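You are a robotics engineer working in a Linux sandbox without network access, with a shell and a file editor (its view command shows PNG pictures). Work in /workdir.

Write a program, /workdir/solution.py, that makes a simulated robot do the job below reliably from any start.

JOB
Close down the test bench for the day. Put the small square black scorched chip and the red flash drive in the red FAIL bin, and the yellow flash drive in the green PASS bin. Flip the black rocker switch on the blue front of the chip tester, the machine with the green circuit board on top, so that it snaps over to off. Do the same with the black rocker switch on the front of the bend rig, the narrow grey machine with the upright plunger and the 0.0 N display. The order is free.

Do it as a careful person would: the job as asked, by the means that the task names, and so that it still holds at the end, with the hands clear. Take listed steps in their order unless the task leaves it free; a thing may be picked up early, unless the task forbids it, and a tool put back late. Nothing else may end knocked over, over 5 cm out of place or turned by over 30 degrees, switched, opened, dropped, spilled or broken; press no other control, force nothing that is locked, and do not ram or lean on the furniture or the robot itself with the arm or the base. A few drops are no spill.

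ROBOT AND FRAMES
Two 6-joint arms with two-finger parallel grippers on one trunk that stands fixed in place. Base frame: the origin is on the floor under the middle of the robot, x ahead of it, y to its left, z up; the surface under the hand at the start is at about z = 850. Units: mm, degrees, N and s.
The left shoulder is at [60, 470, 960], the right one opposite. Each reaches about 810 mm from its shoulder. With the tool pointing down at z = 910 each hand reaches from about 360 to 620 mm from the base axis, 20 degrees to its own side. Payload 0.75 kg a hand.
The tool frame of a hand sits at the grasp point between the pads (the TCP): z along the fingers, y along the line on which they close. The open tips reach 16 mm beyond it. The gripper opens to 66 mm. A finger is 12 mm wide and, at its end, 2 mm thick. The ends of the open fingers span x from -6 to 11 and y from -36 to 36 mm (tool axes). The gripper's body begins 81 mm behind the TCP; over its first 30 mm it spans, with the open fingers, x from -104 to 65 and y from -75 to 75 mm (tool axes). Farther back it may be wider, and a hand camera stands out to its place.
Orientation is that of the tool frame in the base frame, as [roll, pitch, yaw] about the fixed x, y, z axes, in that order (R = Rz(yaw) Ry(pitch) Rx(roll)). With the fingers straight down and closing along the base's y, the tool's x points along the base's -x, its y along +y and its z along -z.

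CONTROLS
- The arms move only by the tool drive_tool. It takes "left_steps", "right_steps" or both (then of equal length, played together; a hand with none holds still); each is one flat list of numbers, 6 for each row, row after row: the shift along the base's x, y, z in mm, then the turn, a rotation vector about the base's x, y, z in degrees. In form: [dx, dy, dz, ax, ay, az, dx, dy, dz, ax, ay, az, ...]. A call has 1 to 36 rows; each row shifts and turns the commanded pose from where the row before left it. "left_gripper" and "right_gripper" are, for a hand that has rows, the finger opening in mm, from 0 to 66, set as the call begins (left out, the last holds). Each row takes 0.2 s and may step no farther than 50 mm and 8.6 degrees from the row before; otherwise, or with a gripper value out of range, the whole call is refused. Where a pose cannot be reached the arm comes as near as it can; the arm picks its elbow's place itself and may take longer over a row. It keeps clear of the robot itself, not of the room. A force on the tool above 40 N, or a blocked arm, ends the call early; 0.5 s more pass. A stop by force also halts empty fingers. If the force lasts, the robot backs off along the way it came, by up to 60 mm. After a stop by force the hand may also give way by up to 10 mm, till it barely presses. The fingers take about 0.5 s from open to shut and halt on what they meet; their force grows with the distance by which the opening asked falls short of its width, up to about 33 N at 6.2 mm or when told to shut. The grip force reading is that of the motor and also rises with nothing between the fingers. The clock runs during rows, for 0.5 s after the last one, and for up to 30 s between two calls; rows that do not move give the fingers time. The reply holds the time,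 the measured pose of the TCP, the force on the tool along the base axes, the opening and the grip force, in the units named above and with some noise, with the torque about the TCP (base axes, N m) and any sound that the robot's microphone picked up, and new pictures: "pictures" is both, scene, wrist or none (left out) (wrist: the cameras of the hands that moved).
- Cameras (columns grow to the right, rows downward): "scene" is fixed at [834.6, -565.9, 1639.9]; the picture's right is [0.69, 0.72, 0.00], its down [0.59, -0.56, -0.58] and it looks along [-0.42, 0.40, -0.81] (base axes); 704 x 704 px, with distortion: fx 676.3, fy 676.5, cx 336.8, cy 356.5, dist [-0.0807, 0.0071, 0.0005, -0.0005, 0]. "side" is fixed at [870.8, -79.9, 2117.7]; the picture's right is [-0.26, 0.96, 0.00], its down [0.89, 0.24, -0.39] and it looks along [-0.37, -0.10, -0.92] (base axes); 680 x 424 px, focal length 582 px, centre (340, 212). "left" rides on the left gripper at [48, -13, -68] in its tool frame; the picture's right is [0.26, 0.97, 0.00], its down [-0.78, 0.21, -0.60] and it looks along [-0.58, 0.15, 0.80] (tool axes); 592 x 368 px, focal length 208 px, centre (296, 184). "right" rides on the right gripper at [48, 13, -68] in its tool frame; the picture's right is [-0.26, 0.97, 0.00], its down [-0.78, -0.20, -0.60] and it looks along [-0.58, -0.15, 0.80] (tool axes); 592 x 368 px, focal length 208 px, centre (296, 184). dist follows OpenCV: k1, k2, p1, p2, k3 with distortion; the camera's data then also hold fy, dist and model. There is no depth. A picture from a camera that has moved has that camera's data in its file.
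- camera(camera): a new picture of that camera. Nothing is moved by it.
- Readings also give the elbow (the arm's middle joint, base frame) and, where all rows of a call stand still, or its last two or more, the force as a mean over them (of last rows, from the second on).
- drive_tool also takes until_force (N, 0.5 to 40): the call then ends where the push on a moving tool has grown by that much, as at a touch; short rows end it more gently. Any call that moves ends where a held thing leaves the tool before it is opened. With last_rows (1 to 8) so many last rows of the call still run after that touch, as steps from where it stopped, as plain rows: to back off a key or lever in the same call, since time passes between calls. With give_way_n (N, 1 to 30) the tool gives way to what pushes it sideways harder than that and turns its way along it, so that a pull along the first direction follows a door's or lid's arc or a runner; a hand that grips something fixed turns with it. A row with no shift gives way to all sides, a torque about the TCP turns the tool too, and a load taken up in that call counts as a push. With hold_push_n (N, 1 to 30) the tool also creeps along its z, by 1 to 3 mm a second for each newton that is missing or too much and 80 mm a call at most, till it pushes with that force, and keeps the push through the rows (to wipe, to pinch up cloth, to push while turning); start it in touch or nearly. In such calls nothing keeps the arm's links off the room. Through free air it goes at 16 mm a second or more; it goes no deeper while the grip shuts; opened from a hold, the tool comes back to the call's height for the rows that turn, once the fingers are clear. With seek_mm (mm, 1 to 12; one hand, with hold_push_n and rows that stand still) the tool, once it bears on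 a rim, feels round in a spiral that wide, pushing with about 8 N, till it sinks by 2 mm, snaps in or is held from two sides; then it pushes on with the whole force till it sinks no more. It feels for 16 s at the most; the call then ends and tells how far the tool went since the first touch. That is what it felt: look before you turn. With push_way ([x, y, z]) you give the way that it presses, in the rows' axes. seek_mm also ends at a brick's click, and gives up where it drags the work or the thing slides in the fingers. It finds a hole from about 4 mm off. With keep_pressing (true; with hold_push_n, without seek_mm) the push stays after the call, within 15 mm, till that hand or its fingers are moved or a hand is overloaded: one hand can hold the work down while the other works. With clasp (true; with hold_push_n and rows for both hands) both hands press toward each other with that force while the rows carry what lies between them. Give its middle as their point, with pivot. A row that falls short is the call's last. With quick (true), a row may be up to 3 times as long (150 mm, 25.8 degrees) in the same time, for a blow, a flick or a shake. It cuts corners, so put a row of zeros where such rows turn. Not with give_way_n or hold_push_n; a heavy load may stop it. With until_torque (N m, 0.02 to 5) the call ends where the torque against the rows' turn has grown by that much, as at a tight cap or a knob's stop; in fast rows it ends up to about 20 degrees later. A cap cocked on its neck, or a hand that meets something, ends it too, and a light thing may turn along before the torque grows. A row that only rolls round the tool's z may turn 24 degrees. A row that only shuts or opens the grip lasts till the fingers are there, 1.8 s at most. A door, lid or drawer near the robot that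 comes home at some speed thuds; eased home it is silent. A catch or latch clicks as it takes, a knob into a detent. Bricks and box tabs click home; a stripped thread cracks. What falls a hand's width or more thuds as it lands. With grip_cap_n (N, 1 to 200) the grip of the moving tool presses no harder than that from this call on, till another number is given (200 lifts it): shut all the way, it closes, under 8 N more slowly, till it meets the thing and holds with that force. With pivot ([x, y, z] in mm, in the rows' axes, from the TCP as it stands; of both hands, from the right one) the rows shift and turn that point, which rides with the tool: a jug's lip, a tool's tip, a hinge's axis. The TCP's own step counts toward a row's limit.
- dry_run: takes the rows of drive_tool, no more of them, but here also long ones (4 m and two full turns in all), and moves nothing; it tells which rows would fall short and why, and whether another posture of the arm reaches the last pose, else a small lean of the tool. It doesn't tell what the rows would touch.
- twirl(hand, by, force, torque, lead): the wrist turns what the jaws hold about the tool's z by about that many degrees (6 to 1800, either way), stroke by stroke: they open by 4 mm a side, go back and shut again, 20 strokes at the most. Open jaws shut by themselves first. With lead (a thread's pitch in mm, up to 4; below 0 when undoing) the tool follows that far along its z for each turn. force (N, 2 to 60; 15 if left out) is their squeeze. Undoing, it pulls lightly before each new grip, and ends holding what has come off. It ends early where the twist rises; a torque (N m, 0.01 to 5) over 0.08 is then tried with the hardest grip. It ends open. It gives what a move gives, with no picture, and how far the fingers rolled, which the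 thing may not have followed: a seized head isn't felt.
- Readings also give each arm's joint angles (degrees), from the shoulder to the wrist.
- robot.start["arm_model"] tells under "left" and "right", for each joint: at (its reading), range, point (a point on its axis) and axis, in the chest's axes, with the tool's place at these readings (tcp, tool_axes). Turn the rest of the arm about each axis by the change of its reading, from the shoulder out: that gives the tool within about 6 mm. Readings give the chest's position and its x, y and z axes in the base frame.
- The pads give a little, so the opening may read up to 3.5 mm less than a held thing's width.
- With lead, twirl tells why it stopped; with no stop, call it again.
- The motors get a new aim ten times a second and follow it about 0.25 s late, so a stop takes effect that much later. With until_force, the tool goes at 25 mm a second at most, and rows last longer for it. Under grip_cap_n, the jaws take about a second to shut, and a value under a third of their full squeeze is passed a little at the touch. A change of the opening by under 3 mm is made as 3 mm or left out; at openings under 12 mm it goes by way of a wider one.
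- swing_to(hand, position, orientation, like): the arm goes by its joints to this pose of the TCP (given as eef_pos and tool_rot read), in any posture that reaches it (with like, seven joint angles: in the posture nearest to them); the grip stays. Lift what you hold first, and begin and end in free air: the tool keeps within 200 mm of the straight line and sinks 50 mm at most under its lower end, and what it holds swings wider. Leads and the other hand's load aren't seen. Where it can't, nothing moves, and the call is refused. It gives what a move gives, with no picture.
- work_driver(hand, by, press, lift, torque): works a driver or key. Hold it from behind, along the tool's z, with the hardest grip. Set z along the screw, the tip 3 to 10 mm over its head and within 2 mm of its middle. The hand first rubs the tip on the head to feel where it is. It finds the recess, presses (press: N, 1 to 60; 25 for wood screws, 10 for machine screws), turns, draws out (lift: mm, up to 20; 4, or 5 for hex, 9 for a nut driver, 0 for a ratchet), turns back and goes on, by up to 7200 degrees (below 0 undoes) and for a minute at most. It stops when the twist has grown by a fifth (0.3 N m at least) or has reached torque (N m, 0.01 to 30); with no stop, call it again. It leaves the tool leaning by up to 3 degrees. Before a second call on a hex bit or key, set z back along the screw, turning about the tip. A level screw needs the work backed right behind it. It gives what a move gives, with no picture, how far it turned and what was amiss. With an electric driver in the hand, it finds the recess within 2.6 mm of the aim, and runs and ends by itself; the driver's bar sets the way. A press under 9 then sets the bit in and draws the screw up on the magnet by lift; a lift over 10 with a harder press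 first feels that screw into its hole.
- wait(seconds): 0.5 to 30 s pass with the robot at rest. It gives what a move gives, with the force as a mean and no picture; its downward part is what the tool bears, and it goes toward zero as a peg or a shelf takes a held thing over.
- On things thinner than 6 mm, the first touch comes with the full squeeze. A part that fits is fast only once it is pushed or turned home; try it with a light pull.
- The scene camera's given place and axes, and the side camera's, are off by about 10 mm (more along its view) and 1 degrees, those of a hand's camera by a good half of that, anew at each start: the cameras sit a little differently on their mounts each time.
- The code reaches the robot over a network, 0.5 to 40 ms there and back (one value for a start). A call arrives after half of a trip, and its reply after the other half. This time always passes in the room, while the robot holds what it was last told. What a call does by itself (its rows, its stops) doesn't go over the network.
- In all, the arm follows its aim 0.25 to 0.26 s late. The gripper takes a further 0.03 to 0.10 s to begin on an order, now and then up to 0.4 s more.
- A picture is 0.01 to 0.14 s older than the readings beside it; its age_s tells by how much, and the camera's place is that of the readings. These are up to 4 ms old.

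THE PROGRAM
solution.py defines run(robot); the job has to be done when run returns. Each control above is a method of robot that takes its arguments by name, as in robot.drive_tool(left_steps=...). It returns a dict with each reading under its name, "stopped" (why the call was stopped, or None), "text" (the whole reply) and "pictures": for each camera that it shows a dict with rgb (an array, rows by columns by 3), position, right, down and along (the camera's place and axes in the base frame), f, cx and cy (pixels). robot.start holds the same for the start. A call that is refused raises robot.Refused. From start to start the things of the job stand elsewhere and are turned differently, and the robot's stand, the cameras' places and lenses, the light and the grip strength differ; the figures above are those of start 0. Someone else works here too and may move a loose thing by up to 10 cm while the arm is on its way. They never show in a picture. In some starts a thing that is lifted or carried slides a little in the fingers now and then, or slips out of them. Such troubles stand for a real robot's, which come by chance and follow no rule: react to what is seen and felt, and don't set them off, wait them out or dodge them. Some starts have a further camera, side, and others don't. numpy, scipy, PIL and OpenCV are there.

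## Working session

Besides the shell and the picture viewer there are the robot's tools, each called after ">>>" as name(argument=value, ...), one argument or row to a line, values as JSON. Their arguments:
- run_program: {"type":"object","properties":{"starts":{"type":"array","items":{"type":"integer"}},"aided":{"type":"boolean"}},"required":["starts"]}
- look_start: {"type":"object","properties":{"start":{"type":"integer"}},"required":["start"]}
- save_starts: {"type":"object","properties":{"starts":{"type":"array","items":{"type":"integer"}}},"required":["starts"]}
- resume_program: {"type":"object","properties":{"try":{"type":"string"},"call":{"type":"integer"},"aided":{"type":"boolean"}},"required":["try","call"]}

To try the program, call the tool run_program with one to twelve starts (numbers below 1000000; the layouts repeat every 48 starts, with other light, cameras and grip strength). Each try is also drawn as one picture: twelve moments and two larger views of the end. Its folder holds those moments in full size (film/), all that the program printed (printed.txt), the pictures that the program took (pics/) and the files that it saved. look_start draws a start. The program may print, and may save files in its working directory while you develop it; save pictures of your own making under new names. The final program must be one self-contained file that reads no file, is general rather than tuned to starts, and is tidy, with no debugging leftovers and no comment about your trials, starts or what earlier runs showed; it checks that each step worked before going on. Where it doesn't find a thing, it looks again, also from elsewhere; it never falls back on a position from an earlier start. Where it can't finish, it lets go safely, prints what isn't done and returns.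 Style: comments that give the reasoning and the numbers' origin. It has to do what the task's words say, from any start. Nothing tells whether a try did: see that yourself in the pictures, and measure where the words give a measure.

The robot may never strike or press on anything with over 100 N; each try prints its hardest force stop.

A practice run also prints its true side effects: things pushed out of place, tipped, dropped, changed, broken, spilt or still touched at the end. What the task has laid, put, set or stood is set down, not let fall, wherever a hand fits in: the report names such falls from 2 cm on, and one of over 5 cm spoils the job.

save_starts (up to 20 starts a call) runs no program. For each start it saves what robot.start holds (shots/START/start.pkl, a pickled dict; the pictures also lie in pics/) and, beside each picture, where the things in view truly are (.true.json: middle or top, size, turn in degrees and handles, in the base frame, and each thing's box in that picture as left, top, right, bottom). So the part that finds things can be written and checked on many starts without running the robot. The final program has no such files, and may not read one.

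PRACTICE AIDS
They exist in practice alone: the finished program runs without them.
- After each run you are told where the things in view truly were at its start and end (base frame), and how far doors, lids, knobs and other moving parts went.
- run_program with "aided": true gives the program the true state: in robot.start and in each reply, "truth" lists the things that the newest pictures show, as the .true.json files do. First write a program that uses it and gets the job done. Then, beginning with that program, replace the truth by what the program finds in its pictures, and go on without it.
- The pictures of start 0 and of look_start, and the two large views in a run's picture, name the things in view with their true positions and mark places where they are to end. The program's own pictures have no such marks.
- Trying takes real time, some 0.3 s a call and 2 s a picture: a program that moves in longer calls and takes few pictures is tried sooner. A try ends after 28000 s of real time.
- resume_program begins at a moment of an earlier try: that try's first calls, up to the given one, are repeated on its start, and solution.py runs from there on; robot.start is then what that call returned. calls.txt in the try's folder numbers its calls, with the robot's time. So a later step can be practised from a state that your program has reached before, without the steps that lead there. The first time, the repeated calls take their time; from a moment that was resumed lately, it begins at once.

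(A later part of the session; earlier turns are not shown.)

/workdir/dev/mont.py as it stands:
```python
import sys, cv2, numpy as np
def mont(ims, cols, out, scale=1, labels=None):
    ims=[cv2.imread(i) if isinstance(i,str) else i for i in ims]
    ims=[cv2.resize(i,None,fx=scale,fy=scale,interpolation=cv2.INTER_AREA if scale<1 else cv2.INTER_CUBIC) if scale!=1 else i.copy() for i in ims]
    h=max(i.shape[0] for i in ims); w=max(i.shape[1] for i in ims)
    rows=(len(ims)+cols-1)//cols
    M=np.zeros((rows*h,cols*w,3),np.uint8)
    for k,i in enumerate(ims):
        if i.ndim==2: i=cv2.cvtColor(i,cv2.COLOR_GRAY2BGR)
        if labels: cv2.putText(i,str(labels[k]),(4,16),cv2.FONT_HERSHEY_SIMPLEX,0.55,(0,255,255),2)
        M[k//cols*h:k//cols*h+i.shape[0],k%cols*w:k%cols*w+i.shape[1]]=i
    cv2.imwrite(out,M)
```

View /workdir/v/a.png

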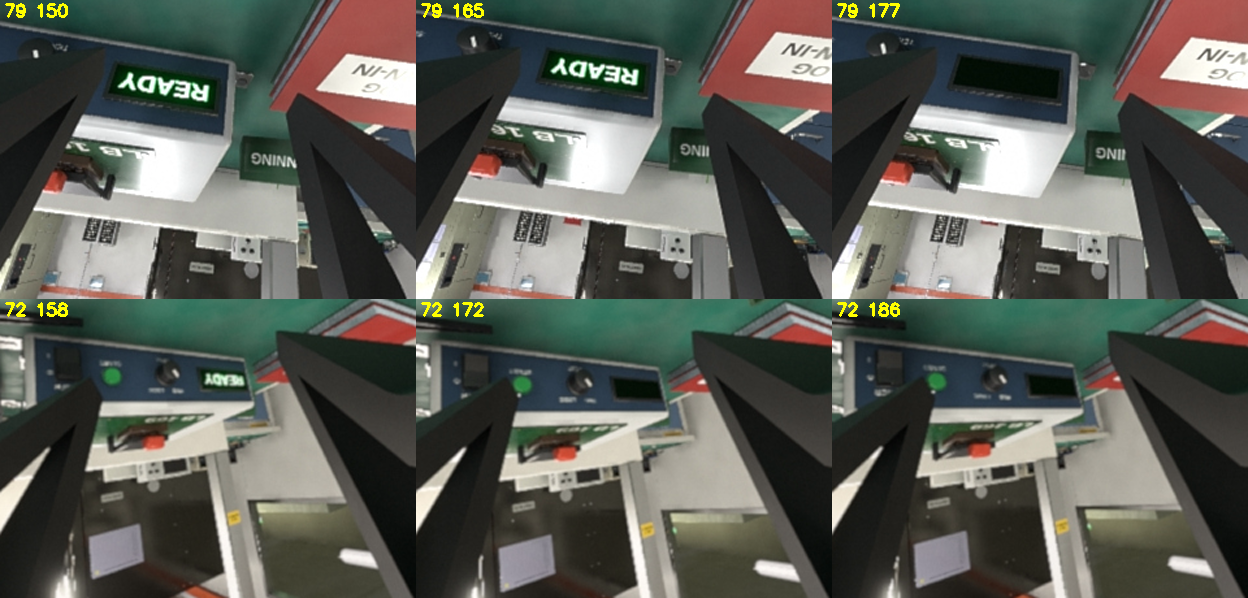

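```bash
cd /workdir && ls && cat parts/p3b_panel.py && cat mkfinal.sh mk.sh
```

```text
__pycache__
dev
mk.sh
mkfinal.sh
parts
pics
runs
shots
solution.py
start0
v


# ---------------------------------------------------------------- finding the switches

@dataclass(frozen=True)
class Machine:
    """A front panel as a drawing, measured in pictures that were unwarped onto its plane.

    Each shape is (left, right, bottom, top, how far it stands out, colour), counted from the
    middle of the rocker; later ones cover earlier ones. Squares are drawn as discs, and a shape
    without a colour is left out of the comparison because its look changes.
    """
    name: str
    level: float  # the rocker's pivot above the bench
    display: tuple  # left, right, bottom, top of the lettering that goes out with the power
    shapes: tuple


INK, STEEL, MAT = (35, 36, 36), (135, 135, 135), (45, 85, 70)
TESTER = Machine("chip tester", 38.0, (-246, -180, 0, 20), (
    (-160, 37, -38, -32, 0, MAT), (-160, 37, -33, 47, 0, STEEL),
    (-160, 30.5, -27.5, 40.5, 0, (35, 55, 80)), (-150, -92, -22, 30, 0, None),  # the dial
    (-14, 14, 22.5, 27.5, 0, (110, 120, 135)), (-56, -32, -7.5, -2.5, 0, (110, 120, 135)),
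    (-53.5, -34.5, 1.5, 20.5, 4, (50, 150, 75)), (-12.5, 12.5, -18.5, 18.5, 2, INK)))
RIG = Machine("bend rig", 33.0, (-141, -75, 1, 17), (
    (-154, 29, -33, -25, 0, MAT), (-154, 29, -25, 37, 0, (175, 175, 170)),
    (-152, -64, -8, 26, 0, INK), (-149, -67, -5, 23, 0, (135, 150, 135)),
    (-142, -72, -1, 19, 0, None), (-13, 13, 22, 27, 0, (115, 115, 112)),
    (-52.5, -29.5, -0.5, 22.5, 1, (85, 90, 85)), (-50.5, -31.5, 1.5, 20.5, 3, (220, 220, 215)),
    (-12.5, 12.5, -18.5, 18.5, 2, INK)))


@dataclass
class Panel:
    machine: Machine
    place: np.ndarray  # middle of the rocker on the panel's face, x, y and z
    yaw: float  # direction into the panel
    score: float


def shade(rgb):
    """On a log scale, a change of light only adds a constant."""
    return np.log(np.asarray(rgb, np.float32) + 12)


def drawing(machine, step, left):
    """Points of a panel (into it, to the left, up) right of `left`, and their shades."""
    fine = 0.5
    u, z = np.meshgrid(np.arange(left, 40, fine), np.arange(-40, 50, fine))
    paint, known, out = np.zeros(u.shape + (3,), np.float32), np.zeros(u.shape), np.zeros(u.shape)
    for u0, u1, z0, z1, proud, colour in machine.shapes:
        du, dz = (2 * u - u0 - u1) / (u1 - u0), (2 * z - z0 - z1) / (z1 - z0)
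        inside = (np.hypot(du, dz) if u1 - u0 == z1 - z0 else np.maximum(abs(du), abs(dz))) < 1
        paint[inside], known[inside], out[inside] = shade(colour or 0), bool(colour), proud
    soft = blur(known, step / fine / 2)
    paint = blur(paint * known[..., None], step / fine / 2) / np.maximum(soft, 1e-3)[..., None]
    keep = np.zeros(u.shape, bool)
    keep[::int(step / fine), ::int(step / fine)] = True
    keep &= soft > 0.75
    return np.c_[-out[keep], -u[keep], z[keep]], paint[keep]


def likeness(views, points, paint):
    """How like the drawing each row of points looks: a correlation of shades for each view.

    A view counts by the share of the panel that it shows, and a glimpse alone scores low.
    """
    total, weight = 0, 0
    for view in views:
        seen, shown = view.sample(view.shades, points)
        w = shown[..., None] / np.maximum(3 * shown.sum(1), 1)[:, None, None]
        a, b = (x - (w * x).sum((1, 2), keepdims=True) for x in (seen, paint))
        ab, aa, bb = ((w * x).sum((1, 2)) for x in (a * b, a * a, b * b))
        share = shown.mean(1) ** 2
        total, weight = total + share * ab / np.sqrt((aa + 0.01) * (bb + 0.01)), weight + share
    return total / np.maximum(weight, 0.3 * len(views) ** 0.5)


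def refine_panel(views, panel, step=3.0, left=-160.0, yaw_too=True):
    """Shift, and unless told otherwise turn, a panel's drawing till it fits best."""
    points, paint = drawing(panel.machine, step, left)

    def moved(x):
        return panel.place + x[:3], panel.yaw + (x[3] / 2 if yaw_too else 0)

    def cost(x):
        place, yaw = moved(x)
        # The calibration gets heights right to about 3 mm; this keeps depth and height apart.
        doubt = 0.002 * ((place[2] - BENCH - panel.machine.level) / 3) ** 2
        return doubt - likeness(views, (place + points @ rot_z(yaw).T)[None], paint)[0]

    n = 4 if yaw_too else 3
    start = np.r_[np.zeros((1, n)), 2 * step * np.eye(n)]
    fit = minimize(cost, start[0], method="Nelder-Mead",
                   options={"initial_simplex": start, "xatol": 0.1, "fatol": 1e-4})
    return Panel(panel.machine, *moved(fit.x), -fit.fun)


def find_panel(views, machine, low=(560, -900), high=(900, 900)):
    """Search a machine's front, which faces the robot, between two corners on the bench."""
    points, paint = drawing(machine, 8.0, -160)
    places = level_grid(low, high, 8.0, BENCH + machine.level)
    score = np.array([likeness(views, row[:, None] + points, paint) for row in places])
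    peaks = np.argwhere(score == cv2.dilate(score, np.ones((7, 7))))
    peaks = sorted(map(tuple, peaks), key=lambda cell: -score[cell])[:3]
    tries = [refine_panel(views, Panel(machine, places[cell], 0.0, 0.0), 6.0) for cell in peaks]
    return refine_panel(views, max(tries, key=lambda panel: panel.score))


def on_panel(panel, u, z):
    """Points of a panel's face, u to the right of the rocker's middle and z above it."""
    return panel.place + np.stack([np.zeros_like(u), -u, z], -1) @ rot_z(panel.yaw).T


def lettering(view, panel):
    """Contrast of fine strokes on a machine's display, or None where it is mostly hidden."""
    u0, u1, z0, z1 = panel.machine.display
    points = on_panel(panel, *np.meshgrid(np.arange(u0, u1, 1.0), np.arange(z0, z1, 1.0)))
    light, shown = view.sample(view.shades[..., 1], points)
    whole = shown.all(axis=0)
    if whole.mean() < 0.6:
        return None
    # Letters change from column to column; the frame and glare hardly do.
    columns = blur(light[:, whole], 1.0)
    return float(np.median(np.std(columns - cv2.blur(columns, (15, 1)), axis=1)))
cd /workdir; cat parts/p*.py | grep -v 'dbg(' > solution.py; python3 -m py_compile solution.py; awk 'length>100{print FILENAME": "FNR" too long"}' solution.py; wc -l solution.py
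cd /workdir; cat parts/p*.py dev/x3.py > solution.py; python3 -m py_compile solution.py
```

```bash
cd /workdir && cat parts/p6_job.py
```

```text
# ---------------------------------------------------------------- the job

KINDS = (FAIL_BIN, PASS_BIN, CHIP, RED_DRIVE, YELLOW_DRIVE)
# The chip goes first, while its bin is empty and the drives are there to rest it on.
SORTING = ((CHIP, FAIL_BIN), (RED_DRIVE, FAIL_BIN), (YELLOW_DRIVE, PASS_BIN))
MOVED = 130.0  # a thing may be moved by 10 cm, and two cameras may disagree by 3 cm
NO_WAY, RELAY, NEW_ARM = 1e3, 60.0, 20.0  # costs, on the scale of the plans
# Camera height, yaw, lean and way of the lean for the calibration: each wrist joint swings wide.
SURVEY = ((300, 0, 10, 0), (245, 50, 5, 60), (240, -50, 10, -60), (190, 20, 30, 0),
          (260, -25, 25, -50), (280, -60, 0, 0), (300, 30, 20, 70), (200, 65, 10, 0))
# Views of one thing, the second from more nearly overhead; past a load, the camera looks aside.
LOOKS = ((300,), (220, 35, -15, 0))
LOADED_LOOKS = ((300, 0, 0, 0, 17, 28), (300, 0, 0, 0, 17, -28))
ALL_OVER = np.array([(360, 50), (600, 100), (620, 380), (560, 680), (380, 650), (400, 330)])


class Job:
    """What is known about the bench, and the steps that act on it."""

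    def __init__(self, robot):
        self.robot = robot
        self.arms = [Arm(robot, side) for side in SHOULDER]
        self.known = {}  # each kind of loose thing, where it was last seen or put
        self.trace = {}  # where each was last known for certain, even if it is missing since
        self.doubted = {kind: [] for kind in KINDS}  # places that a closer look ruled out
        self.broken_off = {}  # where each lay when a hand last lost sight of it on the way down
        self.wide = []  # the fixed cameras' pictures, till a hand moves again
        self.first = []  # their pictures from before anything was touched
        self.focus = np.array([550.0, 0.0])  # the middle of the work, once the chip is found
        self.relays = []  # which arm has put which thing down for the other one
        self.fallen = set()  # what has slipped from the fingers and not been set down since
        self.upset = set()  # what may no longer lie face up
        self.turnings = 0  # tries at righting the chip
        self.done = set()

    # ------------------------------------------------------------ getting about

    def room(self, arm, without=None):
        return Room([thing for kind, thing in self.known.items() if kind is not without],
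                    list(arm.panels.values()))

    def bins(self):
        return [self.known[kind] for kind in BINS if kind in self.known]

    def other(self, arm):
        return self.arms[arm is self.arms[0]]

    def nearest(self, place):
        """The arm to look at a place with; one that is at work already is worth 15 cm."""
        return min(self.arms, key=lambda arm: np.linalg.norm(place[:2] - SHOULDER[arm.side][:2])
                   - 150 * arm.calibrated)

    def check_load(self, arm):
        """A load has left the fingers if they have closed further than its width allows."""
        if arm.load and arm.reply["stopped"]:
            arm.drive([STILL] * 3)
        if arm.load and arm.reading.opening < arm.load.width / 2:
            kind = arm.load.kind
            if arm.load.height(arm.pose) > 20:  # any less is as good as being set down
                self.fallen.add(kind)
            self.upset.add(kind)
            self.trace[kind], arm.load = arm.pose[0][:2], None
            raise Setback(f"the {kind.name} left the fingers")

    def go(self, arm, path, **options):
        stopped = arm.follow(path, **options)
        self.check_load(arm)
        if stopped:
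            raise Setback(f"the {arm.side} arm was stopped")

    def rise(self, arm, level=TRAVEL_LEVEL):
        """Bring the fingertips and their load up to a level; at first the arm falls short."""
        for _ in range(3):
            p, R = arm.pose
            lowest = p[2] + np.min(np.vstack([TIP, arm.load.outline if arm.load else TIP]) @ R[2])
            if lowest > level - 12:
                break
            arm.follow([raised(arm.side, (p, R), level - lowest)], pace=15)
            self.check_load(arm)

    def travel(self, arm, goal, grip=None, **options):
        """Through free air, with the other arm out of the way."""
        self.park(self.other(arm))
        self.move(arm, goal, grip=grip, **options)

    def move(self, arm, goal, **options):
        self.wide = []
        self.rise(arm)
        if min(self.room(arm).clearance(pose, OPEN) for pose in arm.sweep(goal)) < ENOUGH_ROOM:
            # The hand is 20 cm long across: turn it well away from the machines.
            self.go(arm, [raised(arm.side, (arm.pose[0] - [70, 0, 0], arm.pose[1]), 40)])
            self.go(arm, arm.sweep(raised(arm.side, (goal[0] - [70, 0, 0], goal[1]), 40)))
        self.go(arm, arm.sweep(goal), **options)

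    def skim(self, arm, goal):
        """To a pose 4 to 5 cm up, staying that low if, even sagging, the hand clears the bins."""
        way = product(lines(arm.pose[0] + 25 * UP, goal[0] - 20 * UP), [arm.pose] + arm.sweep(goal))
        if min(self.room(arm).clearance((p, R), arm.load.width) for p, (_, R) in way) > 12:
            self.rise(arm, BENCH + 45)
        else:
            self.travel(arm, raised(arm.side, goal, 35))
        self.go(arm, arm.sweep(goal))

    def park(self, arm):
        if arm.miss(arm.rest) > 35:
            self.move(arm, arm.rest)

    # ------------------------------------------------------------ looking

    def calibrate(self, arm):
        """Survey the bench toward the work, which also shows the machines behind it."""
        if arm.calibrated:
            return
        shoulder = SHOULDER[arm.side][:2]
        way = np.clip(bearing(self.focus - shoulder), -35, 35)  # further round lies no bench
        readings = []
        for reach, way in ((520, way), (430, way / 3)):
            centre = shoulder + reach * rot_z(way)[:2, 0]
            for look in SURVEY:
                pose = viewpoint(arm.side, self.room(arm), np.r_[centre, BENCH], *look)
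                if pose is not None:
                    self.travel(arm, pose, OPEN)
                    arm.look()
                    readings.append(arm.reading)
            mount = fit_mount(readings, arm.mount)
            error, spots = fit_joint_errors(readings, mount or arm.mount, centre)
            dbg('cal', arm.side, len(readings), mount and mount[0], error, spots)
            if mount and spots > 80:
                break
        # A fit that rests on a handful of spots is worse than none.
        arm.mount, arm.joint_error, arm.calibrated = mount or arm.mount, error * (spots > 30), True
        views = [arm.view(reading) for reading in readings]
        arm.mat = mat_colour(views)
        self.note_panels(arm, views)

    def note_panels(self, arm, views):
        for machine in (TESTER, RIG):
            if machine not in arm.panels:
                panel = find_panel(views, machine)
                dbg('panel', machine.name, panel.place, round(panel.yaw, 1), round(panel.score, 2))
                if panel.score > 0.67:  # the fronts score about 0.8, their neighbours below 0.6
                    arm.panels[machine] = panel

    def match(self, view, kind, near, radius, floor=BENCH, zones=None):
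        """The best fit for a thing on one level. After a mishap it may lie any way up."""
        avoid = self.doubted[kind] if floor == BENCH else ()
        fits = [find_thing(view, kind, near, radius, floor, zones, avoid)]
        for zones in kind.overturned if kind in self.upset and fits[0].score < SURE else ():
            fit = find_thing(view, kind, near, radius, floor, zones, avoid)
            # A plainer pattern says less.
            fits.append(replace(fit, score=0.9 * fit.score, face_down=zones is UNDERSIDE))
        return max(fits, key=lambda fit: fit.score)

    def spot(self, view, kind, near=None, radius=0.0):
        """The best fit for a thing, on the bench or in a bin."""
        fits = [self.match(view, kind, near, radius)]
        for box in self.bins() if kind not in BINS else ():
            if near is None or beyond_outline(box, near) < radius:
                zones = LABEL_ON_RED if (kind, box.kind) == (RED_DRIVE, FAIL_BIN) else None
                place, reach = (near, radius) if 0 < radius < 80 else (box.place, 80)
                fit = self.match(view, kind, place, reach, BIN_FLOOR, zones)
                if shows_floor(view, box, fit.place):
                    fit.within = box.kind if box.view is view or bin_is_there(view, box) else None
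                    fits = [f for f in fits if beyond_outline(box, f.place) > 0] + [fit]
        return max(fits, key=lambda fit: fit.score)

    def remember(self, thing):
        self.known[thing.kind], self.trace[thing.kind] = thing, thing.place

    def take_stock(self, view, wanted=None):
        """Renew the place of all that a view shows well, the bins first. A small thing counts
        as moved only if it is the one that the view was taken for."""
        for kind in [kind for kind in KINDS if kind in self.known]:
            last = self.known[kind]
            radius = MOVED if kind is wanted or kind in BINS else 40
            needed = SURE if kind in self.trace else CERTAIN
            if last.fresh and kind is wanted:
                radius, needed = 30, PLAUSIBLE  # nothing else came there: a poor outline will do
            fit = replace(self.spot(view, kind, last.place, radius), fresh=last.fresh)
            if fit.score >= SURE or kind is wanted: dbg('   see', kind.name, fit.place, round(fit.yaw), round(fit.score, 2), fit.within and fit.within.name)
            if fit.score >= needed:
                self.remember(fit)

    def inspect(self, arm, kind):
        """Measure a thing, and what is round it, from above with the arm that is going to act."""
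        self.calibrate(arm)
        last = self.known[kind]
        for look in LOADED_LOOKS if arm.load else LOOKS:
            pose = viewpoint(arm.side, self.room(arm), np.r_[last.place, BENCH], *look)
            if pose is not None:
                self.travel(arm, pose, None if arm.load else OPEN)
                self.take_stock(arm.look(), kind)
                if self.known[kind] is not last:
                    return self.known[kind]
        del self.known[kind]
        if last.view:
            self.doubted[kind].append(last.place)
        raise Setback(f"the {kind.name} is not where it was thought to be")

    def wide_views(self):
        if not self.wide:
            for arm in self.arms:
                self.park(arm)
            names = [name for name in ("scene", "side") if name in self.robot.start["pictures"]]
            self.wide = [View(self.robot.camera(camera=name)["pictures"][name]) for name in names]
            self.first = self.first or self.wide
        return self.wide

    def hand_views(self, near):
        """Pictures from the hands: all round a place, or without one, of all that they reach."""
        for arm in self.arms if near is None else [self.nearest(near)]:
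            places = (ALL_OVER * [1, np.sign(SHOULDER[arm.side][1])] if near is None
                      else near + [[0, 80], [80, 0], [0, -80], [-80, 0]])
            for place in places:
                pose = viewpoint(arm.side, self.room(arm), np.r_[place, BENCH])
                if pose is not None:
                    self.travel(arm, pose, None if arm.load else OPEN)
                    yield arm.look()

    def locate(self, kind):
        """Where a thing is; a missing one is searched near its trace, then all over the bench.
        A fallen one may look much like the litter round it, but the litter was there before."""
        if kind in self.known:
            return self.known[kind]
        near, fits = self.trace.get(kind), []
        for view, first in zip(self.wide_views(), self.first):
            self.take_stock(view)
            if kind in self.upset:
                fits.append(replace(self.spot(view.since(first), kind, near, MOVED), fresh=True))
            else:
                fits.append(self.spot(view, kind, near, MOVED))
        if max(fit.score for fit in fits) < PLAUSIBLE or len(self.doubted[kind]) > 1:
            for view in self.hand_views(near):
                fits.append(self.spot(view, kind, near, MOVED))
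                if fits[-1].score >= CERTAIN:
                    break
        best = max(fits, key=lambda fit: fit.score)
        dbg('locate', kind.name, [(f.place, round(f.score, 2)) for f in fits])
        if best.score < PLAUSIBLE:
            self.doubted[kind] = []  # give the places that were ruled out a second chance
            self.trace.pop(kind, None)
            raise Setback(f"the {kind.name} is not to be seen")
        self.known[kind] = best
        if best.score >= CERTAIN:
            self.remember(best)
        return best

    # ------------------------------------------------------------ sorting

    def grasp_plan(self, arm, thing):
        return plan_grasp(arm.side, self.room(arm, thing.kind), thing)

    def bin_plan(self, arm, load, box):
        spots = spots_in(box, load.kind, self.trace.get(load.kind, self.focus))
        return plan_release(arm.side, self.room(arm, load.kind), spots, load)

    def relay_cost(self, arm, kind, box):
        """What it takes to pass a thing on by way of the bench, for the other arm to bin it."""
        other, upright = self.other(arm), (np.array([0, 0, BENCH + TIP[2]]), tool_turn(0, 10))
        plan = self.bin_plan(other, Load.of(Found(kind, np.zeros(2), 0, 1), upright), box)
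        again = self.relays.count((arm, kind))  # or it could go back and forth for ever
        return (plan.cost + RELAY * (1 + 3 * again) + NEW_ARM * (not other.calibrated)
                if plan else NO_WAY)

    def choose_arm(self, thing, box):
        """The arm that is to pick a thing up, and whether it then has to pass it on."""
        choices = []
        for arm in self.arms:
            grasp = self.grasp_plan(arm, thing)
            if grasp:
                plan = self.bin_plan(arm, Load.of(thing, grasp.pose), box)
                ways = (plan.cost if plan else NO_WAY), self.relay_cost(arm, thing.kind, box)
                dbg('choice', arm.side, grasp.cost, ways)
                choices.append((grasp.cost + min(ways) + NEW_ARM * (not arm.calibrated), arm,
                                ways[1] < ways[0]))
        if not choices:  # a rough place may only seem out of reach: let the nearest arm measure it
            return self.nearest(thing.place), False
        return min(choices, key=lambda choice: choice[0])[1:]

    def draw_clear(self, arm, thing):
        """Slide a thing that no pinch gets at to where one does, with the fingertips on top.
        False where there is no way."""
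        room = self.room(arm, thing.kind)
        for shift in ways_out(room, thing):
            moved = replace(thing, place=thing.place + shift, view=None)
            plan = self.grasp_plan(arm, moved) and plan_slide(arm.side, room, thing, shift)
< truncated lines 289-365 >
...replace(Load.of(thing, arm.pose), width=arm.reading.opening), plan
        del self.known[kind]

    def deepen_grip(self, arm):
        """Only 3 mm of the fingertips hold a chip taken off the bench, so the least slide loses it.
        Rested on the nearest flash drive, which is narrower, it can be taken 1 cm deeper."""
        leans = np.degrees(np.arctan2(-arm.load.up[0], -arm.load.up[2])) + np.arange(-15, 16, 5)
        drives = [drive for drive in map(self.known.get, DRIVES) if drive and drive.floor == BENCH]
        for drive in sorted(drives, key=lambda near: np.linalg.norm(near.place - arm.pose[0][:2])):
            plan = plan_grasp(arm.side, self.room(arm, drive.kind), drive, leans, (0, -10, 10))
            dbg('rest', drive.kind.name, plan and (plan.cost, plan.pose[0], plan.opening))
            if plan is None:
                continue
            self.skim(arm, between(plan.pose, plan.above, 0.55))
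            fit = self.spot(arm.look(), drive.kind, drive.place, 25)
            dbg('  drive', fit.place - drive.place, seen_shift(drive, fit), round(fit.score, 2), arm.pose[0] - plan.pose[0])
            if fit.score >= PLAUSIBLE:
                p, R = plan.pose[0] + seen_shift(drive, fit), plan.pose[1]
                top = BENCH + drive.kind.size[2]
                self.go(arm, [(p + (top - BENCH + 12) * UP, R)], pace=12)
                self.land_load(arm, (p + (top - BENCH + 2) * UP, R))
                dbg('  off', arm.pose[0] - p)
                self.let_go(arm, top, arm.load.width + 12)
                arm.land((p, R), touch=True)
                dbg('  down', arm.pose[0] - p)
                self.pinch(arm, self.known[CHIP], plan)
                return

    def set_down(self, arm, plan, floor, is_clear):
        """Lower the load and let go of it. The place is checked twice on the way, but without
        pausing for it: a load that slips up there falls."""
        dbg('release', plan.cost, plan.pose[0], inverse(arm.side, plan.pose))
        self.travel(arm, plan.above, pictures="wrist")
        for share in (1, 0.2):
            if share < 1:
                self.go(arm, [between(plan.pose, plan.above, share)], pace=18, pictures="wrist")
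            if not is_clear(arm.view(arm.reading)):
                raise Setback(f"the place for the {arm.load.kind.name} has changed")
        self.land_load(arm, plan.pose)
        self.let_go(arm, floor, plan.opening)
        self.go(arm, [between(plan.pose, plan.above, 0.5), plan.above], pace=15)

    def land_load(self, arm, pose):
        height = arm.land((pose[0] + arm.ground * UP, pose[1]), touch=False)
        dbg('landed', height)
        self.check_load(arm)
        if height > 15:
            raise Setback(f"the {arm.load.kind.name} does not get down")

    def let_go(self, arm, floor, opening):
        self.remember(arm.load.lying(arm.pose, floor))
        self.fallen.discard(arm.load.kind)
        arm.load = None
        arm.set_grip(opening)

    def put_on_bench(self, arm, taker):
        """Set the load on bare mat, where the arm `taker` can easily pick it up again. The first
        wide pictures propose the place, which spares the load a detour; the hand checks it."""
        close, room = arm.look(), self.room(arm)
        patch = level_grid((-55, -55), (56, 56), 5.0, 0.0)
        spots, choices = [], []
        for spot in level_grid((270, -600), (560, 601), 20.0, BENCH).reshape(-1, 3):
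            far = max(np.linalg.norm(spot - SHOULDER[a.side]) for a in (arm, taker))
            gap = min([beyond_outline(thing, spot) for thing in room.things], default=100)
            bare = min(max(mat_share(view, spot + patch, unseen=0) for view in self.first),
                       mat_share(close, spot + patch))
            spots.append((max(far - 540, 380 - far, 0) / 2 + max(90 - gap, 0) + 300 * (1 - bare),
                          *spot))
        for spot in sorted(spots)[:36:3]:
            if choices and min(cost for cost, _, _ in choices) < spot[0] + 30:
                break
            plan = plan_release(arm.side, room, [spot], arm.load)
            grasp = plan and self.grasp_plan(taker, arm.load.lying(plan.pose, BENCH))
            if grasp:
                choices.append((plan.cost + grasp.cost, plan, spot[1:] + 0.6 * patch))
        if not choices:
            raise Setback(f"there is no free place for the {arm.load.kind.name}")
        _, plan, around = min(choices, key=lambda choice: choice[0])
        self.set_down(arm, plan, BENCH, lambda view: mat_share(view, around) > 0.8)

    def advance(self, kind, bin_kind):
        """Bring a thing one step nearer to its bin; true once it has been seen lying in it."""
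        box = self.locate(bin_kind)
        arm = next((arm for arm in self.arms if arm.load), None)
        if arm is None:
            thing = self.locate(kind)
            if thing.within is not bin_kind and beyond_outline(box, thing.place) < 0:
                thing = self.inspect(self.nearest(box.place), kind)
            if thing.within is bin_kind:
                return True
            arm, passing_on = self.choose_arm(thing, self.known[bin_kind])
            if not passing_on:
                self.inspect(arm, bin_kind)
            thing = self.inspect(arm, kind)
            if beyond_outline(self.known[bin_kind], thing.place) < -5:  # it is in there after all
                return thing.within is bin_kind
            if thing.face_down and self.turnings < 4:
                self.turn_over(arm, thing)
                return False
            self.pick(arm, thing)
            if kind is CHIP and not passing_on:
                self.deepen_grip(arm)
        elif self.bin_plan(arm, arm.load, box):
            self.inspect(arm, bin_kind)
        box = self.known[bin_kind]
        plan, relay = self.bin_plan(arm, arm.load, box), self.relay_cost(arm, kind, box)
        if plan and plan.cost <= relay:
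            if box.view.hand != arm.side:
                return False
            self.set_down(arm, plan, BIN_FLOOR, lambda view: bin_is_there(view, box))
        else:
            # If neither arm can bin it as it is held, a new grip from a better angle may do.
            self.put_on_bench(arm, self.other(arm) if relay < NO_WAY else arm)
            self.relays.append((arm, kind))
        return False

    def sort(self, kind, bin_kind):
        self.done.discard(kind)
        for _ in range(12):
            with attempt():
                if self.advance(kind, bin_kind):
                    self.done.add(kind)
                    return
        for arm in self.arms:
            self.empty_hand(arm)

    def check_bins(self):
        """Someone else works here too: see that all is still where it was put, and have another
        go at what is not. A chip that the red drive has come to lie on can't be seen again."""
        covered = ({CHIP, RED_DRIVE} <= self.done
                   and beyond_outline(self.known[RED_DRIVE], self.known[CHIP].place) < 25)
        steps = [step for step in SORTING if not (covered and step[0] is CHIP)]
        for kind in self.done.intersection(kind for kind, _ in steps):
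            self.known[kind].within = None
        for step in steps:
            self.sort(*step)

    def empty_hand(self, arm):
        """Put down what is still held: on free mat, or failing that where it was picked up."""
        for _ in range(3):
            if arm.load:
                with attempt():
                    self.put_on_bench(arm, arm)
        if arm.load:
            arm.follow(arm.sweep(arm.grasp.above))
            arm.land(arm.grasp.pose, touch=False)
            self.let_go(arm, BENCH, arm.grasp.opening)

    # ------------------------------------------------------------ switching off

    def find_front(self, arm, machine):
        """A machine's front as one arm measures it; if its survey missed it, it looks again."""
        self.calibrate(arm)
        outward, views = np.sign(SHOULDER[arm.side][1]), []
        for y in (0, 200, 400, 600):
            pose = viewpoint(arm.side, self.room(arm), np.array([700, y * outward, BENCH]),
                             height=220, lean=25, aim=30)
            if machine not in arm.panels and pose is not None:
                self.travel(arm, pose, OPEN)
                views.append(arm.look())
                self.note_panels(arm, views[-2:])
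        return arm.panels.get(machine)

    def press_plan(self, machine):
        """The arm that gets at a machine's rocker best, and how."""
        things = list(self.known.values())
        arm = next((arm for arm in self.arms if machine in arm.panels), self.nearest(self.focus))
        panel = self.find_front(arm, machine) or self.find_front(self.other(arm), machine)
        if panel:
            arm = min(self.arms, key=lambda arm: plan_press(arm.side, things, panel).cost
                      + NEW_ARM * (not arm.calibrated))
            panel = self.find_front(arm, machine)
        if not panel:
            raise Setback(f"the front of the {machine.name} has not been seen well")
        return arm, plan_press(arm.side, things, panel)

    def display(self, arm, machine):
        """How much lettering a machine's display shows, seen between the open fingers."""
        u0, u1, z0, z1 = machine.display
        middle = on_panel(arm.panels[machine], np.array((u0 + u1) / 2), np.array((z0 + z1) / 2))
        pose = viewpoint(arm.side, self.room(arm), middle, height=160, lean=25, aim=33)
        if pose is None:
            return None
        self.travel(arm, pose, OPEN)
        return lettering(arm.look(), arm.panels[machine])

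    def aim(self, arm, plan, panel):
        """Bring the shut fingertips up to a rocker, measuring it again on the way."""
        self.travel(arm, plan.pose(panel, *APPROACH[0]), 50)
        for stage in APPROACH[1:3]:
            self.go(arm, [plan.pose(panel, *stage)], pace=12)
            seen = refine_panel([arm.look()], panel, 1.5, -62, yaw_too=False)
            dbg('   refine', seen.place - panel.place, round(seen.score, 2), arm.pose[0] - plan.pose(panel, *stage)[0])
            if seen.score > SURE and np.linalg.norm(seen.place - panel.place) < 15:
                panel = seen
        arm.set_grip(0)
        for stage in APPROACH[3:]:
            arm.follow([plan.pose(panel, *stage)], pace=8)
            dbg('   stage', stage, arm.pose[0] - plan.pose(panel, *stage)[0], arm.reading.joints)
        return panel

    def push(self, arm, plan, panel, touch, lead):
        """Push toward the upper half of a rocker, and tell where the nose got to.

        The first push creeps. At this reach friction alone reads 20 to 35 N, so the stop at
        40 N may end it too soon; a later one then goes `lead` N past that touch in a single row.
        """
        way, target = plan.way(panel), plan.nose(panel, 0, 0)
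        # The joints give by the square of their lever: about 2 N a mm with the wrist 16 cm over
        # the fingertips, 14 N a mm with the arm stretched out flat.
        give = (arm.pose[1][2, 2] * (HAND + TIP[2])) ** 2 / 60e3
        arm.clicked, arm.hardest, trailing = False, 0.0, 0.0
        for _ in range(25):
            nose = arm.pose[0] + arm.pose[1] @ NOSE
            left = (target - nose) @ way
            steer = np.clip(target - nose - left * way, -1.5, 1.5) * (left > 10)
            dbg('   push', round(left, 1), target - nose - left * way, round(trailing, 1), arm.reply[arm.side + '_wrist_force'])
            step = 2 if touch is None else np.clip((touch - nose) @ way + 2 + lead * give, 2, 45)
            here, (p, R) = (plan.pose(panel, left - trailing - s, 0) for s in (0, step))
            stopped = arm.drive(rows_between(here, (p + steer, R), 48) + [STILL])
            ahead = (arm.pose[0] + arm.pose[1] @ NOSE - nose) @ way
            trailing = max(trailing + step - ahead, 0)
            if arm.clicked or stopped or touch is not None or trailing > 3 + 25 * give or left < -6:
                break
        dbg('   end', round(left - ahead, 1), 'step', round(step, 1), 'give', round(give, 2), arm.reply[arm.side + '_wrist_force'])
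        return nose + max(ahead, 0) * way

    def press(self, arm, plan, machine, touch, lead):
        panel = arm.panels[machine]
        dbg('press', plan, np.hypot(*(panel.place - SHOULDER[arm.side])[:2]), lead)
        reached = self.push(arm, plan, self.aim(arm, plan, panel), touch, lead)
        # Drawing back lets the arm sag by 2 cm, so it goes up at the same time.
        p, R = arm.pose
        arm.follow([(p - 20 * plan.way(panel) + 25 * UP, R), plan.pose(panel, 90, 70)], pace=12)
        return reached if touch is None or (reached - touch) @ plan.way(panel) > 0 else touch

    def switch_off(self, machine):
        """Press, and go by the display going dark; by the click if the display can't be read."""
        lit, touch, lead = None, None, 0
        for _ in range(8):
            with attempt():
                arm, plan = self.press_plan(machine)
                lit = lit or self.display(arm, machine)
                touch = self.press(arm, plan, machine, touch, lead)
                now = self.display(arm, machine)
                dbg('display', lit, now, arm.clicked)
                if now < lit / 2 if now is not None and lit and lit > 0.035 else arm.clicked:
                    self.done.add(machine)
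                    return
                # A switch takes 25 N at most. If more has not done it, feel for it afresh.
                touch, lead = (touch, lead + 8) if arm.hardest < 72 and lead < 32 else (None, 0)

    # ------------------------------------------------------------ the whole of it

    def work(self):
        for arm in self.arms:
            with attempt(self.robot.Refused):
                arm.swing_to_rest()
        for kind in KINDS:
            with attempt():
                self.locate(kind)
        if CHIP in self.known:
            self.focus = self.known[CHIP].place - [0, 40]  # the boards lie to its right
        for kind, bin_kind in SORTING:
            self.sort(kind, bin_kind)
        for machine in (TESTER, RIG):
            self.switch_off(machine)
        self.check_bins()

    def report(self):
        open_steps = [f"the {kind.name} is not seen in the {box.name}" for kind, box in SORTING
                      if kind not in self.done]
        open_steps += [f"the {machine.name} is not seen to be off" for machine in (TESTER, RIG)
                       if machine not in self.done]
        open_steps += [f"the {kind.name} fell into its bin instead of being set down"
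                       for kind in self.fallen & self.done]
        print(f"Not done: {'; '.join(open_steps)}." if open_steps else "The bench is closed down.")


def run(robot):
    job = Job(robot)
    with attempt(robot.Refused):
        job.work()
    for step, arm in product((job.empty_hand, job.park), job.arms):
        with attempt(robot.Refused):
            step(arm)
    job.report()
```

```bash
cd /workdir && cat dev/x3.py && cat dev/ld.py && cat dev/jb.py && ls runs | tail -40 && grep -h '^.*display' runs/03[2-6]*/dbg.txt | head -80
```

```text
# ---- dev helpers
import pickle, builtins, traceback, time
np.set_printoptions(precision=1,suppress=True,linewidth=200)
LOG=[]
def dbg(*a):
    with open('dbg.txt','a') as f: builtins.print(len(LOG)-1,*a,file=f)
def print(*a):
    builtins.print(*a); dbg('>>>',*a)
class Spy:
    def __init__(s,r): s.r=r; s.start=r.start; s.Refused=r.Refused; LOG.append(('start',{},r.start))
    def __getattr__(s,n):
        def f(**k):
            o=getattr(s.r,n)(**k); LOG.append((n,k,o))
            if o.get('stopped') or o.get('heard'): dbg('!!!',o.get('stopped'),o.get('heard'))
            return o
        return f
_run=run; JOBS=[]
_init=Job.__init__
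def _i(self,r): _init(self,r); JOBS.append(self)
Job.__init__=_i
def run(robot):
    try: _run(Spy(robot))
    finally:
        dbg('clock',LOG[-1][2].get('clock'),'cpu',time.process_time())
        for n,k,o in LOG:
            for p in (o.get('pictures') or {}).values(): p['rgb']=cv2.imencode('.jpg',np.asarray(p['rgb']),[1,98,cv2.IMWRITE_JPEG_SAMPLING_FACTOR,cv2.IMWRITE_JPEG_SAMPLING_FACTOR_444])[1]
        pickle.dump((LOG,{a.side:(a.joint_error,a.mount) for a in JOBS[0].arms}),open('log.pkl','wb'))
import glob,pickle,json,time
exec(''.join(open(f).read() for f in sorted(glob.glob('/workdir/parts/p*.py'))))
from mont import mont
np.set_printoptions(precision=2,suppress=True,linewidth=200)
def nominal_mount(r):
    c=given_camera(r.picture); return r.pose[1].T@(c[0]-r.pose[0]),r.pose[1].T@c[1]
def dbg(*a): pass
def load(run):
    d=sorted(glob.glob(f'/workdir/runs/{run}*'))[-1] if '_' not in run or not run[-1].isdigit() else f'/workdir/runs/{run}'
    L,C=pickle.load(open(d+'/log.pkl','rb'))
    for n,k,o in L:
        for p in (o.get('pictures') or {}).values():
            if p['rgb'].ndim<3: p['rgb']=cv2.imdecode(p['rgb'],1)
    return L,C
def pics(L,ids,out,cols=3,scale=1):
    ims=[];lab=[]
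    for i in ids:
        for c,p in (L[i][2].get('pictures') or {}).items(): ims.append(np.ascontiguousarray(p['rgb'][...,::-1])); lab.append(f'{i} {c}')
    mont(ims,cols,'/workdir/v/'+out,scale,lab)
def trace(L,C,h,a,b):
    for i in range(a,b+1):
        n,k,o=L[i]; r=Reading.of(h,o); p,R=r.true_pose(C[h][0]); s=np.reshape(k.get(h+'_steps',[0]*6),(-1,6))
        print(i,len(s),s.sum(0).round(1),p.round(1),'F',o[h+'_wrist_force'],'w',r.opening,r.joints,(o['stopped'] or '')[:40])
from ld import *
class Rb: pass
def job(run,upto=60):
    L,C=load(run); r=Rb(); r.start=L[0][2]; J=Job(r)
    for a in J.arms:
        a.joint_error,a.mount=C[a.side]
        vs=[a.view(Reading.of(a.side,o)) for n,k,o in L[1:upto] if a.side in (o.get('pictures') or {})][:8]
        if vs: a.mat=mat_colour(vs)
    return L,J
031_start52
031_start53
031_start55
031_start56
031_start57
031_start70
031_start78
032_start48
032_start5
032_start52
033_start14
033_start27
033_start29
033_start31
033_start35
033_start53
034_start58
034_start59
034_start60
034_start61
034_start62
034_start63
034_start64
034_start65
034_start66
034_start67
034_start68
034_start69
035_start0
035_start62
036_start60
036_start62
036_start71
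036_start72
036_start73
036_start74
036_start75
036_start76
036_start77
036_start79
130 display 0.262701153755188 0.0312111284583807 True
149 display 0.40853387117385864 0.008661420084536076 True
142 display 0.2196124643087387 0.06587405502796173 True
179 display 0.3454817831516266 0.003417732659727335 True
153 display 0.25700393319129944 0.07082073390483856 True
171 display 0.1577703058719635 0.0030636400915682316 True
134 display 0.28868499398231506 0.02433934062719345 True
153 display 0.42783910036087036 0.007706416770815849 True
126 display 0.29587119817733765 0.02793007157742977 True
147 display 0.5011404752731323 0.010649863630533218 True
137 display 0.2763376832008362 0.025485504418611526 True
157 display 0.4494423270225525 0.007069136947393417 True
154 display 0.28032493591308594 0.016864316537976265 True
173 display 0.33720701932907104 0.0037646060809493065 True
143 display 0.2997477352619171 0.021020416170358658 True
161 display 0.4212355315685272 0.006329670548439026 True
137 display 0.2094232738018036 0.05509668588638306 True
173 display 0.21693024039268494 0.0033877925015985966 True
137 display 0.2808593511581421 0.08914436399936676 True
156 display 0.3840510845184326 0.011239539831876755 True
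132 display 0.2711227536201477 0.02052662894129753 True
152 display 0.45571407675743103 0.006970339920371771 True
135 display 0.25416576862335205 0.01531970128417015 True
155 display 0.41626960039138794 0.004188939929008484 True
135 display 0.2450149655342102 0.04583851993083954 True
152 display 0.30207037925720215 0.008295872248709202 True
141 display 0.06454941630363464 0.02909216471016407 True
159 display 0.26749688386917114 0.008508723229169846 True
138 display 0.27491310238838196 0.0423080213367939 True
158 display 0.40777459740638733 0.010726363398134708 True
140 display 0.17633798718452454 0.017090702429413795 True
159 display 0.4092891812324524 0.006940892897546291 True
199 display 0.23845383524894714 0.0249312873929739 True
219 display 0.37496474385261536 0.01057421788573265 True
143 display 0.2961658239364624 0.03270435705780983 True
163 display 0.49917128682136536 0.009293027222156525 True
129 display 0.17004835605621338 0.03486347198486328 True
149 display 0.31030571460723877 0.00634864903986454 True
143 display 0.24215683341026306 0.0314345620572567 True
162 display 0.36206158995628357 0.009193111211061478 True
130 display 0.17216280102729797 0.02674618735909462 True
150 display 0.2980566620826721 0.009321184828877449 True
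148 display 0.261787474155426 0.012722227722406387 True
167 display 0.41473937034606934 0.004323405679315329 True
134 display 0.21112871170043945 0.05098877102136612 True
152 display 0.2901974022388458 0.008957059122622013 True
129 display 0.19489049911499023 0.018732771277427673 True
148 display 0.31733500957489014 0.005814021918922663 True
172 display 0.10263143479824066 0.05716533213853836 True
186 display 0.10263143479824066 0.047794781625270844 False
204 display 0.25107383728027344 0.006743572186678648 True
124 display 0.2823403477668762 0.04007445275783539 True
143 display 0.40520524978637695 0.007795399054884911 True
131 display 0.25325360894203186 0.03665322810411453 True
150 display 0.4382542073726654 0.007587483152747154 True
131 display 0.24179533123970032 0.04160543531179428 True
151 display 0.42712706327438354 0.0088569987565279 True
136 display 0.14266136288642883 0.039703115820884705 True
154 display 0.31026560068130493 0.01022622361779213 True
125 display 0.2160026729106903 0.04595261812210083 True
143 display 0.30787113308906555 0.009466748684644699 True
165 display 0.26741933822631836 0.25481098890304565 True
177 display 0.26741933822631836 0.06317108869552612 True
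196 display 0.26659253239631653 0.003150949254631996 True
```

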